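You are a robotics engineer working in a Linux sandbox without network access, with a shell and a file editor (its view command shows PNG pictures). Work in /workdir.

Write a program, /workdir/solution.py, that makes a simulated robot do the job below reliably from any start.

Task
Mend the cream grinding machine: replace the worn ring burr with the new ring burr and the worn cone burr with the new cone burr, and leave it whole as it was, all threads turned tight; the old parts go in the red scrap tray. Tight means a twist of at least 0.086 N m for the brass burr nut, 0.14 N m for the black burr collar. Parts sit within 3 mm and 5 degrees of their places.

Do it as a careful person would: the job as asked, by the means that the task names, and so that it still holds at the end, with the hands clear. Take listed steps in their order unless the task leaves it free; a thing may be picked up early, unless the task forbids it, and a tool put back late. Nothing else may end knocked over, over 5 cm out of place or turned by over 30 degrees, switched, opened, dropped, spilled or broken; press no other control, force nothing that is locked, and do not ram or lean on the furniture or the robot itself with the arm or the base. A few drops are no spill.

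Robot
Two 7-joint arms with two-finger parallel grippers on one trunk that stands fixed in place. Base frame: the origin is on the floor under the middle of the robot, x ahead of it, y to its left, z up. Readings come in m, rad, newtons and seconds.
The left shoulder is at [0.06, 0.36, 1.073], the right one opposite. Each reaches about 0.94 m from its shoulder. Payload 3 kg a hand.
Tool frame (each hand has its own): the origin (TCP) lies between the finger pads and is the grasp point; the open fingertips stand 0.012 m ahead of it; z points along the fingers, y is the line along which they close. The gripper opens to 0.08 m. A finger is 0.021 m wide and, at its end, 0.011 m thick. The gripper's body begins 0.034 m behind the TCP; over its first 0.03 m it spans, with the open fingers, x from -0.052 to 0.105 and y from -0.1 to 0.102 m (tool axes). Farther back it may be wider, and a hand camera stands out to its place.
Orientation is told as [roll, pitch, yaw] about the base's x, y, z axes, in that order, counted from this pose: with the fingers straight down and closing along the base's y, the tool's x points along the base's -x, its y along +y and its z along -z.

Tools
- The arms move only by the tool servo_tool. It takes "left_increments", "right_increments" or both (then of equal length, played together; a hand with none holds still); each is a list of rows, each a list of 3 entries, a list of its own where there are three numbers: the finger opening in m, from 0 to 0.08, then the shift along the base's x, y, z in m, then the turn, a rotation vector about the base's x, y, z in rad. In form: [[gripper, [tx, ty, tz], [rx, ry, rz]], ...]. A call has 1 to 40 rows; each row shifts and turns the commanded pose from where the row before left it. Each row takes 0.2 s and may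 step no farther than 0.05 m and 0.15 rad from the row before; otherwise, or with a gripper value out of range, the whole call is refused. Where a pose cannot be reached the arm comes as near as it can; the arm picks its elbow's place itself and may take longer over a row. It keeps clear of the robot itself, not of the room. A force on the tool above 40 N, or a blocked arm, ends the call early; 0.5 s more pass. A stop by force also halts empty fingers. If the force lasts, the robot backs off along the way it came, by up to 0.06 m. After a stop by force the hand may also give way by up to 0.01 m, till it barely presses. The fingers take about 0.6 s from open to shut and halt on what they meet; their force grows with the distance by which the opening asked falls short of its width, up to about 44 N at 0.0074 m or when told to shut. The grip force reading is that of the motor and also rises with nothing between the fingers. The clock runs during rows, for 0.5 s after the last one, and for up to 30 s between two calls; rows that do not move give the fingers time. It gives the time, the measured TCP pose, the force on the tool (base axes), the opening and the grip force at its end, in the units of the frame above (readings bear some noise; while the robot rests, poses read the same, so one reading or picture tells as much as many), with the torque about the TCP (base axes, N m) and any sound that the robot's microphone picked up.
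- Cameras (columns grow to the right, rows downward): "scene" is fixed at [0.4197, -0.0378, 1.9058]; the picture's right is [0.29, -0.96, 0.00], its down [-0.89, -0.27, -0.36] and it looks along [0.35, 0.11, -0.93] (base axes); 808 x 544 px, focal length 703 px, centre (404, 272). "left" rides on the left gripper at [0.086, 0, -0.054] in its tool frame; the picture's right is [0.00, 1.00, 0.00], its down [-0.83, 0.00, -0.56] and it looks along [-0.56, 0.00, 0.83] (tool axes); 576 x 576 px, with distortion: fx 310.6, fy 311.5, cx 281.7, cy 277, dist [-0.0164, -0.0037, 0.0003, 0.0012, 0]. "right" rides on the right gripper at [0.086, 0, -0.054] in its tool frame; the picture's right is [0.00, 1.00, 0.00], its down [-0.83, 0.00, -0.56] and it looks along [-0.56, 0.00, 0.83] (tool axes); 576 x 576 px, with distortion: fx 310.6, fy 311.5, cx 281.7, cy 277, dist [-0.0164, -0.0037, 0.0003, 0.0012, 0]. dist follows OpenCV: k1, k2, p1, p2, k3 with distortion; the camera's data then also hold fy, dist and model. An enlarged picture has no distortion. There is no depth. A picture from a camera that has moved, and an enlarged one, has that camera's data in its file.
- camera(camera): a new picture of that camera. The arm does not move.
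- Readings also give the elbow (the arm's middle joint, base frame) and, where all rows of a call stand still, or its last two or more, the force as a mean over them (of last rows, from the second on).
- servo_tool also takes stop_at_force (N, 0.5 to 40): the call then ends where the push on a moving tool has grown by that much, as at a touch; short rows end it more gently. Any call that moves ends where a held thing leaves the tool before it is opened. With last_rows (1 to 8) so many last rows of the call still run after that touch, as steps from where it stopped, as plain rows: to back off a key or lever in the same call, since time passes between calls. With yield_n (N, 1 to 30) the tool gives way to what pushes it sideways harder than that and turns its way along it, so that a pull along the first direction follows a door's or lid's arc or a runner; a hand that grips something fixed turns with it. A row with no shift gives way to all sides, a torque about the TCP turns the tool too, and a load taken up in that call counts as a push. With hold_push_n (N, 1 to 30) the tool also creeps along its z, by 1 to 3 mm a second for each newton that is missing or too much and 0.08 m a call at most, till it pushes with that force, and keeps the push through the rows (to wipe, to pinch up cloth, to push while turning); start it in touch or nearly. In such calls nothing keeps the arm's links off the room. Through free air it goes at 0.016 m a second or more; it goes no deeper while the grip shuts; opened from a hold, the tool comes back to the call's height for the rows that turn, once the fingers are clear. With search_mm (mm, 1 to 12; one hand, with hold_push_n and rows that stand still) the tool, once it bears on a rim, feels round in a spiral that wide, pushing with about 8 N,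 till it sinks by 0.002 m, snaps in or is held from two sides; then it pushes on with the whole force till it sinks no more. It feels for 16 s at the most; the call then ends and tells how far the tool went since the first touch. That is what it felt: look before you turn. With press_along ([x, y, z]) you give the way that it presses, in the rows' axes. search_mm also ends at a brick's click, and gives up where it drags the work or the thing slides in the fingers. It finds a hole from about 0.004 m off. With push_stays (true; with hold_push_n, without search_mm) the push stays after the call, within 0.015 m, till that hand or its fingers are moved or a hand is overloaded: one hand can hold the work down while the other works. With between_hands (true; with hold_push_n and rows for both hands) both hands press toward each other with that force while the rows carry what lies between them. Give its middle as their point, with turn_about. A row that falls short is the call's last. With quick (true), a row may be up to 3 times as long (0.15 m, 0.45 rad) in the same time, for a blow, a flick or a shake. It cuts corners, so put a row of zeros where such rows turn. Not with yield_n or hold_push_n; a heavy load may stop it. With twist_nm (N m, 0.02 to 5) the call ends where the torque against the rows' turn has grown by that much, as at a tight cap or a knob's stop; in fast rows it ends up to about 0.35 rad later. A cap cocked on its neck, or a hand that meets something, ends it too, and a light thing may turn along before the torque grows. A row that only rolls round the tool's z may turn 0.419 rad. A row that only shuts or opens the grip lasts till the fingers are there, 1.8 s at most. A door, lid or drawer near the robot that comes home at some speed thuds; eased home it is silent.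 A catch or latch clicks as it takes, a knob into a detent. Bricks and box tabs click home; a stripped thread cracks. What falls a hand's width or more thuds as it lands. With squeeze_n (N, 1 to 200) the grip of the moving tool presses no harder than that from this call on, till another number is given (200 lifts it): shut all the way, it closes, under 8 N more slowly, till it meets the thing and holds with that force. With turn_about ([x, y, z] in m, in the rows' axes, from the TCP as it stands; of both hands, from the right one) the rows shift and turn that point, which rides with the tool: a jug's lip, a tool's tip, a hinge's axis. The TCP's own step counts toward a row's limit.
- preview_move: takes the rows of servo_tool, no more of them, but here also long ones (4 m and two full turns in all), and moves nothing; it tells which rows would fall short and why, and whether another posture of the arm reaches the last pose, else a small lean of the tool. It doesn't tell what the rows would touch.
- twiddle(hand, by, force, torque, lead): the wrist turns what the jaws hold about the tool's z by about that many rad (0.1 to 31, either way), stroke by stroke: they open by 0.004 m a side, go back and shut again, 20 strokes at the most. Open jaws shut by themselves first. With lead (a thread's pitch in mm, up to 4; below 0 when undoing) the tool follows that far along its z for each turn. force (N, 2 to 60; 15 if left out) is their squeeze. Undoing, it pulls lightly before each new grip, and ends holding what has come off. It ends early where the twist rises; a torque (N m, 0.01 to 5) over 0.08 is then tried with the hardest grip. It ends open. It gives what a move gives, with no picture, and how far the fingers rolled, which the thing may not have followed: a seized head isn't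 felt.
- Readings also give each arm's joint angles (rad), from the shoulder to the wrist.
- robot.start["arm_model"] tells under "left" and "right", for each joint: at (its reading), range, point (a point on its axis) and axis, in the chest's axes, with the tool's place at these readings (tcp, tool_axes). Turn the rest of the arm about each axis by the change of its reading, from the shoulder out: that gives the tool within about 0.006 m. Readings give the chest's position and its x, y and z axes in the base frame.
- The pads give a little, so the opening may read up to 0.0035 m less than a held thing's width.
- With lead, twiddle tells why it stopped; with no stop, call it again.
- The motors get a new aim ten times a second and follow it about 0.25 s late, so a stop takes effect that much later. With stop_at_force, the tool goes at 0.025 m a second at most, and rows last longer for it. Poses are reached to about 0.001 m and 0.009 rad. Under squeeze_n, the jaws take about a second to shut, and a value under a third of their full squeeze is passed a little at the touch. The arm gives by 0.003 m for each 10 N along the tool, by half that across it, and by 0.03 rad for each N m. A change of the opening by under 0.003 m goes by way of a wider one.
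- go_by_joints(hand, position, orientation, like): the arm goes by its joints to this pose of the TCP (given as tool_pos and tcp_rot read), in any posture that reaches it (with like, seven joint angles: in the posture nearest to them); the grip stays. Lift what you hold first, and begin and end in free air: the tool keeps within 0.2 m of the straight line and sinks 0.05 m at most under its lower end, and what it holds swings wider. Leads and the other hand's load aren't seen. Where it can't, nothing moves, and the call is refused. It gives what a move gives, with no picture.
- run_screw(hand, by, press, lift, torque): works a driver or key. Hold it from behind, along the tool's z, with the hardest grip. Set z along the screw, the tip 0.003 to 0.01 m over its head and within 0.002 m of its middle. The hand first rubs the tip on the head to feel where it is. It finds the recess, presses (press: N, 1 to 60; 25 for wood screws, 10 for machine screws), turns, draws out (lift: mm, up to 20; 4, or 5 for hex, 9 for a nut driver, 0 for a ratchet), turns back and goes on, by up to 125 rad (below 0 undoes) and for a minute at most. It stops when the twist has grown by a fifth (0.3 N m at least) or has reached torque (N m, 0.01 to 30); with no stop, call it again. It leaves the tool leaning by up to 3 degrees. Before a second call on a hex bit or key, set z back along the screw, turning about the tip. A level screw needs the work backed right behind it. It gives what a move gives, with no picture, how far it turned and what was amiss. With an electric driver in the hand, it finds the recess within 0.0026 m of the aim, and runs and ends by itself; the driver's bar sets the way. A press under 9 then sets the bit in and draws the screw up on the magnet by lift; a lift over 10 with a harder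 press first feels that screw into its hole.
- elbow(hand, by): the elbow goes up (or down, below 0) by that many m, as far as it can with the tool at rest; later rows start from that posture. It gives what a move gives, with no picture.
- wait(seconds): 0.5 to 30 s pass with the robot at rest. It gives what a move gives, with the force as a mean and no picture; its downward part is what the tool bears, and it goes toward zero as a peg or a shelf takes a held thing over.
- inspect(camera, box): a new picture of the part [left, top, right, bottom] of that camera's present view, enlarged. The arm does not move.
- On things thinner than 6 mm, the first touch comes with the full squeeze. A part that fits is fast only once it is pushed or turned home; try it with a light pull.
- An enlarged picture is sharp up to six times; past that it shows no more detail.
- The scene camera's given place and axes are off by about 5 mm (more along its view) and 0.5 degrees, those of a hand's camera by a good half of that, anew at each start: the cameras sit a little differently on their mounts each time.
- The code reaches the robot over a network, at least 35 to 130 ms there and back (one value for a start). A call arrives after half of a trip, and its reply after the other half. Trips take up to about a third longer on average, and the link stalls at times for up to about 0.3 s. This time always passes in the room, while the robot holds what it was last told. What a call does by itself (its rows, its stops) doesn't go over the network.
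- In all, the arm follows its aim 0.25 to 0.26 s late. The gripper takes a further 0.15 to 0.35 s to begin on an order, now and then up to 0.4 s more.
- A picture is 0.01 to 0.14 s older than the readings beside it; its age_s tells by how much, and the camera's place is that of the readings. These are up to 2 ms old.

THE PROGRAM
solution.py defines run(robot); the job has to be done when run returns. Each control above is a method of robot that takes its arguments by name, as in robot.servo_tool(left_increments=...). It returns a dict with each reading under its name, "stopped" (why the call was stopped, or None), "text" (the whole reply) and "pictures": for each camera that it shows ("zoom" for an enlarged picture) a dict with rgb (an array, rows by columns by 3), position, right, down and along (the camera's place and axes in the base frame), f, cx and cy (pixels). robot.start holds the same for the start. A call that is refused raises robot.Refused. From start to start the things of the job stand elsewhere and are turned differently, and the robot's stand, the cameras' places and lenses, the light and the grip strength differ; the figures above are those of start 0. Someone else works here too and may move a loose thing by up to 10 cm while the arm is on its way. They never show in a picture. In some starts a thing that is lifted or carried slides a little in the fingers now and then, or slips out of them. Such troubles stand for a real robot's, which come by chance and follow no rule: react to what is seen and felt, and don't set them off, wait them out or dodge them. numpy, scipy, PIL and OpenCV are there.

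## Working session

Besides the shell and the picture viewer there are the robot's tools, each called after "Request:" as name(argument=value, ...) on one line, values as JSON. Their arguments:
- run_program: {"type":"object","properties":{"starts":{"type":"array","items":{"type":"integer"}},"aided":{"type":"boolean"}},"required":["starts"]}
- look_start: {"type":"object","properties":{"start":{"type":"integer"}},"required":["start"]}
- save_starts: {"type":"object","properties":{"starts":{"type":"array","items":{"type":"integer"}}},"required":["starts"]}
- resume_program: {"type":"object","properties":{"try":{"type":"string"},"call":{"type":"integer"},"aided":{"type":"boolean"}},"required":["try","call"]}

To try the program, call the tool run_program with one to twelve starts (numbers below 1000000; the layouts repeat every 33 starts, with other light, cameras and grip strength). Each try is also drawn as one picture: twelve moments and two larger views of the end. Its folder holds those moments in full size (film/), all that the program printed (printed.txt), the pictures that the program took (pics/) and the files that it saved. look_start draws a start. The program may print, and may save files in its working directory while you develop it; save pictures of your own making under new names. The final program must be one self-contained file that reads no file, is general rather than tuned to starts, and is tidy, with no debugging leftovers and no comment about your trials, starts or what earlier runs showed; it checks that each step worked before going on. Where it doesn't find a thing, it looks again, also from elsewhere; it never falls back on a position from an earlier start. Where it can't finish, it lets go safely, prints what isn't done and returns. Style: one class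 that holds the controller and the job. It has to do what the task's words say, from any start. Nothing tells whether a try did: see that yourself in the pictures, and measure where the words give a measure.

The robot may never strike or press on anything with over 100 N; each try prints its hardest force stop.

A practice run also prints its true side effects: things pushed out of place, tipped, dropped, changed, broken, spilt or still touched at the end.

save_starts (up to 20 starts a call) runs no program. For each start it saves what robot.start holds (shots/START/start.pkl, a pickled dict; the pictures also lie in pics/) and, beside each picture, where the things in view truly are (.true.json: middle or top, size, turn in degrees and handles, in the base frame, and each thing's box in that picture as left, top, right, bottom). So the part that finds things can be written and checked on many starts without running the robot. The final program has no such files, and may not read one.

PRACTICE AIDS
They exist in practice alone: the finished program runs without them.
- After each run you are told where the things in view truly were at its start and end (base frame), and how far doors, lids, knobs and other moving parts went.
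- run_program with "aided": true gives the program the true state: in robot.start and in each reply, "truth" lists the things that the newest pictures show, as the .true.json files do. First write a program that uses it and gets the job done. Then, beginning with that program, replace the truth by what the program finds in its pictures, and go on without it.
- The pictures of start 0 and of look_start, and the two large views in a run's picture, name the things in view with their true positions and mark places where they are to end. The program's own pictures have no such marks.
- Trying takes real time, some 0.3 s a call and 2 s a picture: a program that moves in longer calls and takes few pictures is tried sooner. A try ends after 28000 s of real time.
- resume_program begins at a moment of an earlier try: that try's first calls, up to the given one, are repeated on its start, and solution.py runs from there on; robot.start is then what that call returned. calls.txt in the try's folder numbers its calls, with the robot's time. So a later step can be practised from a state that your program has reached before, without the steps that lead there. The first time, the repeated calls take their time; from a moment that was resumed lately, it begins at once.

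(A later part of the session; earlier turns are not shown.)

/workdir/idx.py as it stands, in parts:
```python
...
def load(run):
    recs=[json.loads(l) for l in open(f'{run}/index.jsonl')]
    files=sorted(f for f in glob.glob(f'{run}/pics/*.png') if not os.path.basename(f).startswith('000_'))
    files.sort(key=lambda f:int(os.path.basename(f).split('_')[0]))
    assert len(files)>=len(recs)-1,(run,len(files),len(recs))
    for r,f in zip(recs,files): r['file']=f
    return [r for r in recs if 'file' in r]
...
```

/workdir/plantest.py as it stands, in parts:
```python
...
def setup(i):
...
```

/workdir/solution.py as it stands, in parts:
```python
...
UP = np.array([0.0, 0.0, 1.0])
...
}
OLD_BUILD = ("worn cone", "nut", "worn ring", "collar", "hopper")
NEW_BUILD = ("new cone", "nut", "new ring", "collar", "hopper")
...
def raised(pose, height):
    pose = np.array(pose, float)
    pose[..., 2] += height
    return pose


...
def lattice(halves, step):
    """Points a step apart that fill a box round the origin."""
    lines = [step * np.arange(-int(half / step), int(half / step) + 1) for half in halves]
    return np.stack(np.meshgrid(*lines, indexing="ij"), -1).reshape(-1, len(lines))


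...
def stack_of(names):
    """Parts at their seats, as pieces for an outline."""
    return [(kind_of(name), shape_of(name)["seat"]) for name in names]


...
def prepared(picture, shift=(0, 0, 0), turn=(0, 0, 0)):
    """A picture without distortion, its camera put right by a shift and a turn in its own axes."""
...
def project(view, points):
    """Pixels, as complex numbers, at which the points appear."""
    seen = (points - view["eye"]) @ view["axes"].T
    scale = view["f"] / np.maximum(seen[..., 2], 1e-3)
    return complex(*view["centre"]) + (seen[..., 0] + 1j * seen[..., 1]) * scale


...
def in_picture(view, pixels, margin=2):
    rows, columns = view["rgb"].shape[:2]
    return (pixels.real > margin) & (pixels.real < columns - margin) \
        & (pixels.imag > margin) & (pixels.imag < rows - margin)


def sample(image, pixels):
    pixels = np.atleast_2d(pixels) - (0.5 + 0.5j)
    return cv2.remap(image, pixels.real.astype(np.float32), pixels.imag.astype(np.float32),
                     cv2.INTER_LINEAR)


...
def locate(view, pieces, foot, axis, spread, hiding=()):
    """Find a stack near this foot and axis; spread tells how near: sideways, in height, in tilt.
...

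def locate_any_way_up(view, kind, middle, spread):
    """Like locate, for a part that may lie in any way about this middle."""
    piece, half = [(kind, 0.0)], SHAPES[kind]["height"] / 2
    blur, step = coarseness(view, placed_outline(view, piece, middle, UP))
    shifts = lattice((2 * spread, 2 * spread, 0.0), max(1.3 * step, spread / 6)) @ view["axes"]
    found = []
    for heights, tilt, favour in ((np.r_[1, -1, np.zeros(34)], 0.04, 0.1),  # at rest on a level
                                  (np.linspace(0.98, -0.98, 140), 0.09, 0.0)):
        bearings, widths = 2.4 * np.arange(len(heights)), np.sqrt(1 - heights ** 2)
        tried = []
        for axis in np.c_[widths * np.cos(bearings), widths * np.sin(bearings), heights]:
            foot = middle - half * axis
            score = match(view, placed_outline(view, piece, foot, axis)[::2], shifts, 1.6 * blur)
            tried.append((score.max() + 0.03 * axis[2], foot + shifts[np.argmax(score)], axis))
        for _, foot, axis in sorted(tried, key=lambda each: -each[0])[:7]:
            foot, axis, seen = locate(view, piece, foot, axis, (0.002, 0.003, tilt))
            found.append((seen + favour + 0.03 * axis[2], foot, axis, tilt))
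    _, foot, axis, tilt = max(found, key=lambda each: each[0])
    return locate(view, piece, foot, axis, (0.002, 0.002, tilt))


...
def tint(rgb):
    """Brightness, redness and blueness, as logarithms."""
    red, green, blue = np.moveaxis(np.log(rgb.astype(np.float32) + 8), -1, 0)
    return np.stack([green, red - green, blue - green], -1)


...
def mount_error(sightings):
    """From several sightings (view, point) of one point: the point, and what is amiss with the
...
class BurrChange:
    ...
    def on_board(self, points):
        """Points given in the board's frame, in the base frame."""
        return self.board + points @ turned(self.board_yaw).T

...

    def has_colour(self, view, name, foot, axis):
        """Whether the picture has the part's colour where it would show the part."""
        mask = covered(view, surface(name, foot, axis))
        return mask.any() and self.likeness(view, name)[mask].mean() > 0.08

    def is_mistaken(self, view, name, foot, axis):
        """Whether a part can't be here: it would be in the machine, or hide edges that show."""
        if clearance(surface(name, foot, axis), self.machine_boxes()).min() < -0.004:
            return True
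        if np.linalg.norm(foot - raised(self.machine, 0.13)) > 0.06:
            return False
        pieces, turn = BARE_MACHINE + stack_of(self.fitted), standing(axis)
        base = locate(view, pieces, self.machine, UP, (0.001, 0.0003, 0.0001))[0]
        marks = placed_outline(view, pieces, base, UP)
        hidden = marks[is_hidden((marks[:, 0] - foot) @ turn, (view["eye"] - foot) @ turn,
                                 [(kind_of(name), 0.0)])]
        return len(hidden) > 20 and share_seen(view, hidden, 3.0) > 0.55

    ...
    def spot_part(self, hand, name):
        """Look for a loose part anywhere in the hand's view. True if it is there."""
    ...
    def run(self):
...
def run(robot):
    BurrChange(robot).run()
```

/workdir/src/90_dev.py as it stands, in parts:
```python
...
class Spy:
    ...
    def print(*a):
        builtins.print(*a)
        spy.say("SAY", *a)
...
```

View /workdir/v.png

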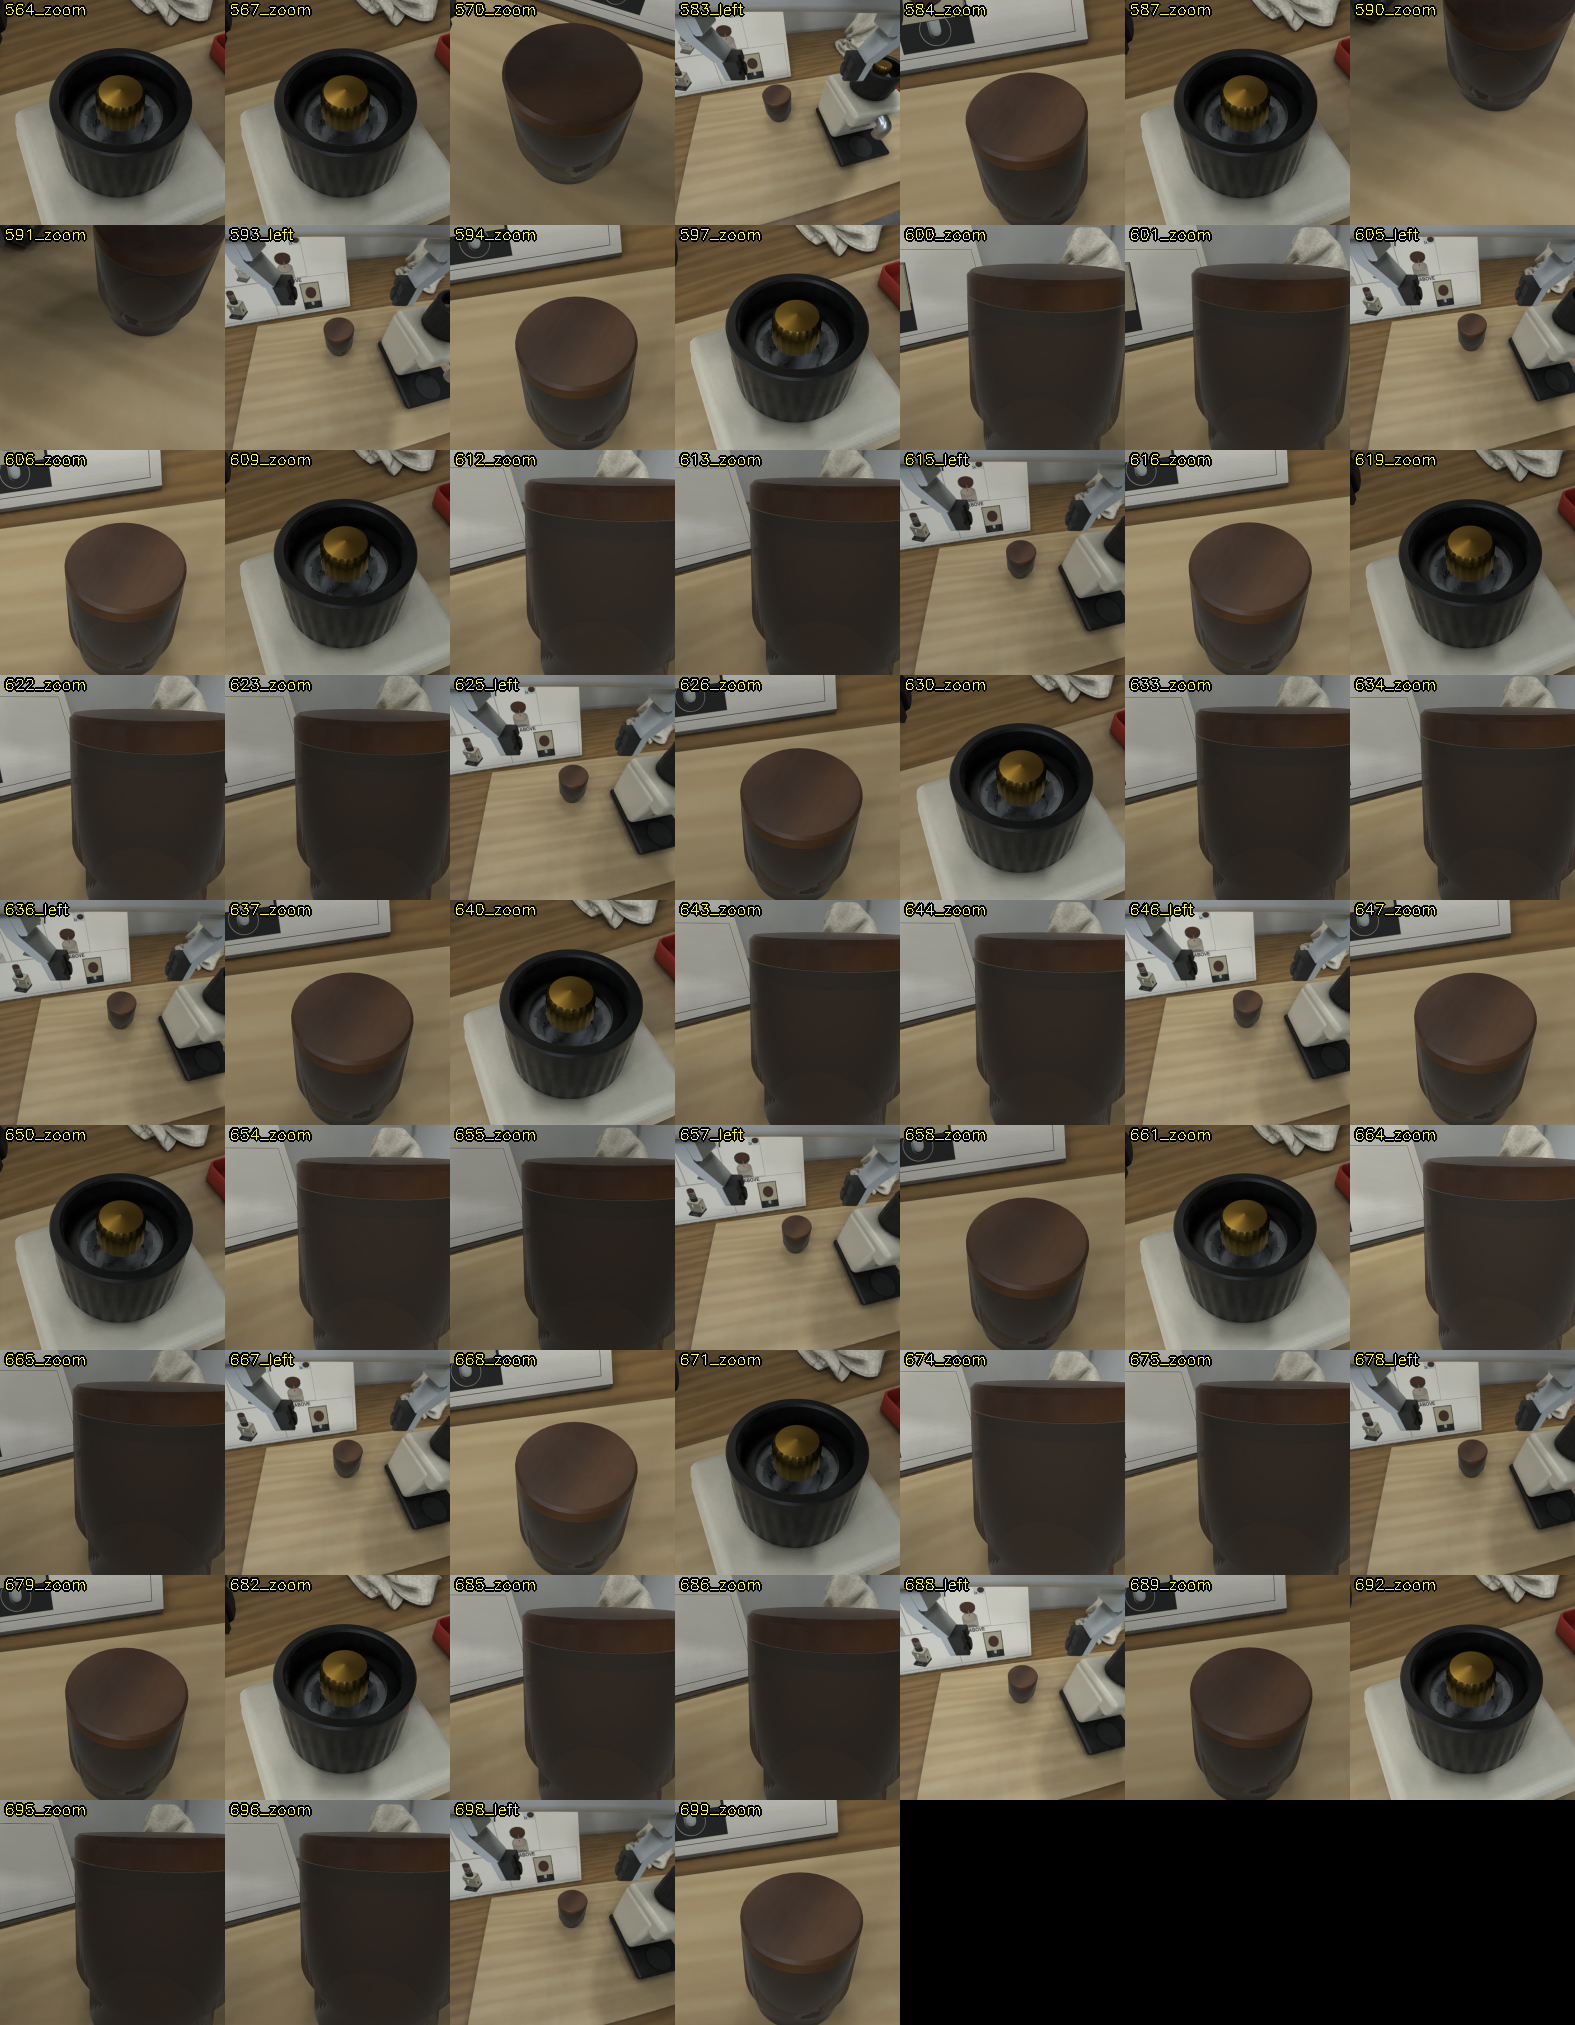

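```bash
cd /workdir && cat > off2.py <<'EOF'
import json, glob, pickle, os, numpy as np, cv2, solution as S, plantest
from solution import *
np.set_printoptions(precision=4,suppress=True,linewidth=200)
def raw(run,k):
    f=glob.glob(f'runs/{run}/pics/{k:03d}_*.png')[0]
    p={a:(np.array(b) if isinstance(b,list) else b) for a,b in json.load(open(f[:-3]+'json')).items()}
    p['rgb']=cv2.imread(f)[...,::-1].copy(); return p
def job(run):
    j=plantest.setup(int(run.split('start')[1])%33); j.run_name=run
    j.tray_yaw=0.0
    cache=f'/tmp/{run}.pkl'
    if not os.path.exists(cache):
        names=sorted(glob.glob(f'runs/{run}/pics/*.png')); names=[n.split('/')[-1][:-4] for n in names]
        first=[n for n in names if int(n[:3])>4 and not n.endswith('zoom')][:2]
        zooms=[int(n[:3]) for n in names if n.endswith('zoom') and 5<int(n[:3])<int(first[0][:3])]
        me,bt={},{}
        stack=stack_of(('collar','hopper'))
        for h,ks in (('left',zooms[:7]),('right',zooms[-7:])):
            ss=[]
            for k in ks:
                v=prepared(raw(run,k)); f,_,s=locate(v,stack,j.machine,UP,(0.005,0.005,0.0001)); f,_,s=locate(v,stack,f,UP,(0.003,0.003,0.0001)); ss.append((v,raised(f,0.17)))
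            m,*me[h]=mount_error(ss); print(h,m,me[h])
        for n in first:
            h=n[4:]; v=prepared(raw(run,int(n[:3])),*me[h])
            px=project(v,j.on_board(lattice((0.12,0.3,0.0),0.01))); bt[h]=np.median(tint(sample(v['rgb'],px[in_picture(v,px)])[0]),0)
        pickle.dump((me,bt),open(cache,'wb'))
    me,j.board_tint=pickle.load(open(cache,'rb')); j.mount_error.update(me)
    return j
def view(j,k,h): return dict(prepared(raw(j.run_name,k),*j.mount_error[h]),camera=h)
plain=S.locate
def talk(on=True):
    import sys
    def loc(v,pieces,foot,axis,spread,hiding=()):
        f=plain(v,pieces,foot,axis,spread,hiding)
        if not(sys._getframe(1).f_code.co_name=='locate_any_way_up' and spread[1]==0.003): print('    locate',pieces[-1][0],spread,'from',foot,'->',f[0],f[1],round(f[2],2))
        return f
    S.locate=loc if on else plain
def replay(j,h,wide,zooms,name):
    zooms=list(zooms)
    j.picture=lambda hand: view(j,wide,h)
    def cu(hand,middle,radius):
        k=zooms.pop(0); v=view(j,k,h); print('  zoom',k,'middle',middle,'px',project(v,middle),v['rgb'].shape); return v
    j.close_up=cu
    for f in('has_colour','is_mistaken'):
        def w(*a,f=f):
            r=getattr(S.BurrChange,f)(j,*a); print('    ',f,r); return r
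        setattr(j,f,w)
    j.loose.pop(name,None)
    try: r=j.spot_part(h,name)
    except IndexError: r='out of pictures'
    print(wide,r,j.loose.get(name))
EOF
cat > x32.py <<'EOF'
from off2 import *
j=job('046_start580'); z=j.machine[2]; j.fitted=list(NEW_BUILD[:4]); j.loose={}
talk()
replay(j,'left',583,[584],'hopper'); replay(j,'left',593,[594],'hopper'); replay(j,'left',605,[606],'hopper')
EOF
cat > x33.py <<'EOF'
from off2 import *
j=job('046_start574'); z=j.machine[2]; j.fitted=list(OLD_BUILD[:2]); j.loose.update(hopper=(np.array([.699,-.208,z]),UP),collar=(np.array([.674,-.34,z]),UP))
talk()
replay(j,'right',142,[143,144,145],'worn ring'); replay(j,'right',156,[157,158,159],'worn ring'); replay(j,'right',162,[163,164,165],'worn ring'); replay(j,'right',187,[188],'worn ring')
EOF
export OMP_NUM_THREADS=1; python3 x32.py > b1.txt 2>&1 & python3 x33.py > b2.txt 2>&1; wait; cat b1.txt b2.txt
```

```text
left [0.7624 0.0593 0.9217] [array([ 0.0028, -0.    ,  0.0011]), array([-0.    , -0.0035,  0.007 ])]
right [0.7634 0.0596 0.9218] [array([ 0.0038, -0.    ,  0.0056]), array([ 0.0007, -0.0012,  0.    ])]
  zoom 584 middle [0.8592 0.2008 0.787 ] px (271.6621555208575+283.32493375561245j) (576, 576, 3)
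    locate hopper (0.006, 0.002, 0.05) from [0.8592 0.2008 0.752 ] -> [0.8433 0.2007 0.7513] [-0.0055 -0.0088  0.9999] 0.3
     has_colour True
    locate hopper (0.002, 0.002, 0.09) from [0.8377 0.2077 0.8006] -> [0.8429 0.2077 0.7973] [ 0.6347 -0.3605 -0.6835] 0.68
     has_colour True
     has_colour True
     is_mistaken False
583 True (array([0.8429, 0.2077, 0.7973]), array([ 0.6347, -0.3605, -0.6835]))
  zoom 594 middle [0.8552 0.1963 0.787 ] px (266.37389635645263+285.97766013845353j) (576, 576, 3)
    locate hopper (0.006, 0.002, 0.05) from [0.8552 0.1963 0.752 ] -> [0.8357 0.1949 0.7517] [ 0.0046 -0.0076  1.    ] 0.33
     has_colour True
    locate hopper (0.002, 0.002, 0.09) from [0.8276 0.1906 0.8103] -> [0.8277 0.1907 0.8101] [ 0.6467  0.143  -0.7492] 0.71
     has_colour True
     has_colour True
     is_mistaken False
593 True (array([0.8277, 0.1907, 0.8101]), array([ 0.6467,  0.143 , -0.7492]))
  zoom 606 middle [0.8572 0.1935 0.787 ] px (269.62322521256567+285.3459143855115j) (576, 576, 3)
    locate hopper (0.006, 0.002, 0.05) from [0.8572 0.1935 0.752 ] -> [0.8403 0.1915 0.7497] [-0.0097  0.0118  0.9999] 0.31
     has_colour True
    locate hopper (0.002, 0.002, 0.09) from [0.8375 0.2048 0.8042] -> [0.8383 0.2047 0.803 ] [ 0.5364 -0.4511 -0.7133] 0.71
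     has_colour True
     has_colour True
     is_mistaken False
605 True (array([0.8383, 0.2047, 0.803 ]), array([ 0.5364, -0.4511, -0.7133]))
left [ 0.7631 -0.0407  0.9217] [array([-0.0014, -0.001 , -0.0032]), array([-0.0012, -0.0048,  0.0023])]
right [ 0.7633 -0.04    0.9221] [array([ 0.0027,  0.0016, -0.0013]), array([-0.0009, -0.0054,  0.0034])]
  zoom 143 middle [ 0.8148 -0.1157  0.764 ] px (258.6023149030418+283.58323323598717j) (576, 576, 3)
    locate ring (0.006, 0.002, 0.05) from [ 0.8148 -0.1157  0.752 ] -> [ 0.8241 -0.1095  0.7535] [-0.032   0.0224  0.9992] 0.42
     has_colour True
    locate ring (0.002, 0.002, 0.09) from [ 0.8132 -0.1221  0.7835] -> [ 0.8126 -0.1225  0.7841] [ 0.0655  0.7579 -0.6491] 0.96
     has_colour True
     has_colour True
     is_mistaken True
  zoom 144 middle [ 0.6718 -0.3277  0.764 ] px (451.0033630495159+281.2294444146321j) (576, 576, 3)
    locate ring (0.006, 0.002, 0.05) from [ 0.6718 -0.3277  0.752 ] -> [ 0.6787 -0.3377  0.7548] [-0.0263 -0.0069  0.9996] 0.44
     has_colour False
  zoom 145 middle [ 0.7113 -0.226   0.834 ] px (839.3684964890522+797.3188106271723j) (576, 576, 3)
    locate ring (0.006, 0.002, 0.05) from [ 0.7113 -0.226   0.822 ] -> [ 0.7113 -0.226   0.822 ] [0. 0. 1.] 0.0
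     has_colour False
142 False None
  zoom 157 middle [ 0.8178 -0.112   0.764 ] px (264.2273858827577+283.72898794073535j) (576, 576, 3)
    locate ring (0.006, 0.002, 0.05) from [ 0.8178 -0.112   0.752 ] -> [ 0.8131 -0.1167  0.7512] [-0.0359 -0.0009  0.9994] 0.51
     has_colour True
    locate ring (0.002, 0.002, 0.09) from [ 0.8151 -0.104   0.7666] -> [ 0.8144 -0.1044  0.7679] [-0.0644 -0.7562  0.6512] 0.96
     has_colour True
     has_colour True
     is_mistaken True
  zoom 158 middle [ 0.6708 -0.3405  0.764 ] px (291.0109507603546+262.2536383375084j) (576, 576, 3)
    locate ring (0.006, 0.002, 0.05) from [ 0.6708 -0.3405  0.752 ] -> [ 0.6786 -0.3435  0.7515] [-0.0516 -0.0028  0.9987] 0.7
     has_colour True
    locate ring (0.002, 0.002, 0.04) from [ 0.6697 -0.3446  0.746 ] -> [ 0.6692 -0.3454  0.7433] [ 0.0808 -0.0129  0.9966] 0.63
     has_colour True
     is_mistaken False
    locate ring (0.002, 0.002, 0.09) from [ 0.6774 -0.3436  0.7754] -> [ 0.6756 -0.3456  0.7757] [ 0.0774 -0.1413 -0.9869] 0.73
    locate ring (0.002, 0.0005, 0.001) from [ 0.6756 -0.3456  0.776 ] -> [ 0.6706 -0.3432  0.7759] [-0.0001  0.     -1.    ] 0.61
156 True (array([ 0.6756, -0.3456,  0.7757]), array([ 0.0774, -0.1413, -0.9869]))
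  zoom 163 middle [ 0.8123 -0.1157  0.764 ] px (261.1090504179959+290.1480915306599j) (576, 576, 3)
    locate ring (0.006, 0.002, 0.05) from [ 0.8123 -0.1157  0.752 ] -> [ 0.8129 -0.1129  0.7506] [0.0212 0.0121 0.9997] 0.44
     has_colour True
    locate ring (0.002, 0.002, 0.09) from [ 0.8131 -0.1059  0.7665] -> [ 0.8136 -0.1053  0.7682] [-0.0546 -0.7503  0.6588] 0.92
     has_colour True
     has_colour True
     is_mistaken True
  zoom 164 middle [0.7635 0.1722 0.764 ] px (144.14778906195397+276.8303444061768j) (576, 576, 3)
    locate ring (0.006, 0.002, 0.05) from [0.7635 0.1722 0.752 ] -> [0.7632 0.1741 0.7517] [-0.0215 -0.017   0.9996] 0.43
     has_colour False
  zoom 165 middle [ 0.7338 -0.237   0.764 ] px (248.1681065981644+269.41722696620707j) (576, 576, 3)
    locate ring (0.006, 0.002, 0.05) from [ 0.7338 -0.237   0.752 ] -> [ 0.7314 -0.2503  0.753 ] [ 0.0097 -0.0013  1.    ] 0.25
     has_colour True
    locate ring (0.002, 0.002, 0.04) from [ 0.7314 -0.2504  0.753 ] -> [ 0.7314 -0.2504  0.7529] [ 0.0017 -0.0042  1.    ] 0.24
162 False None
  zoom 188 middle [ 0.6888 -0.205   0.834 ] px (277.1444920888142+269.1058302117799j) (576, 576, 3)
    locate ring (0.006, 0.002, 0.05) from [ 0.6888 -0.205   0.822 ] -> [ 0.6877 -0.2024  0.8272] [-0.0096 -0.0022  1.    ] 0.88
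     has_colour True
     is_mistaken False
187 True (array([ 0.6877, -0.2024,  0.8272]), array([-0.0096, -0.0022,  1.    ]))
```

```bash
cd /workdir && cat > x34.py <<'EOF'
from off2 import *
j=job('046_start574')
tiles=[]
for k,c,r in ((142,(0,-0.05,0.05),110),(157,None,0),(156,(0,-0.05,0.05),70),(187,(0,-0.05,0.05),110),(163,None,0),(162,(0,-0.05,0.05),90)):
    v=view(j,k,'right'); im=v['rgb'][...,::-1].copy(); s=1; o=0
    if c:
        p=project(v,j.machine+c); o=complex(max(int(p.real-r),0),max(int(p.imag-r),0)); im=cv2.copyMakeBorder(im,0,300,0,300,0)[int(o.imag):int(o.imag)+2*r,int(o.real):int(o.real)+2*r]; s=576/(2*r)
        im=cv2.resize(im,(576,576),interpolation=cv2.INTER_CUBIC)
    im=np.clip((im/255.)**0.7*255,0,255).astype(np.uint8)
    for x in np.arange(-0.05,0.051,0.01):
        for z in np.arange(0.01,0.111,0.01):
            p=(project(v,j.machine+(x,-0.049,z))-o)*s
            cv2.circle(im,(int(p.real),int(p.imag)),2,(0,0,255) if abs(x)<1e-6 or abs(z-0.05)<1e-6 else (0,255,0),-1)
    tiles.append(im[::-1,::-1])
cv2.imwrite('v.png',np.vstack([np.hstack(tiles[:3]),np.hstack(tiles[3:])]))
EOF
python3 x34.py
```

```text
(no output)
```

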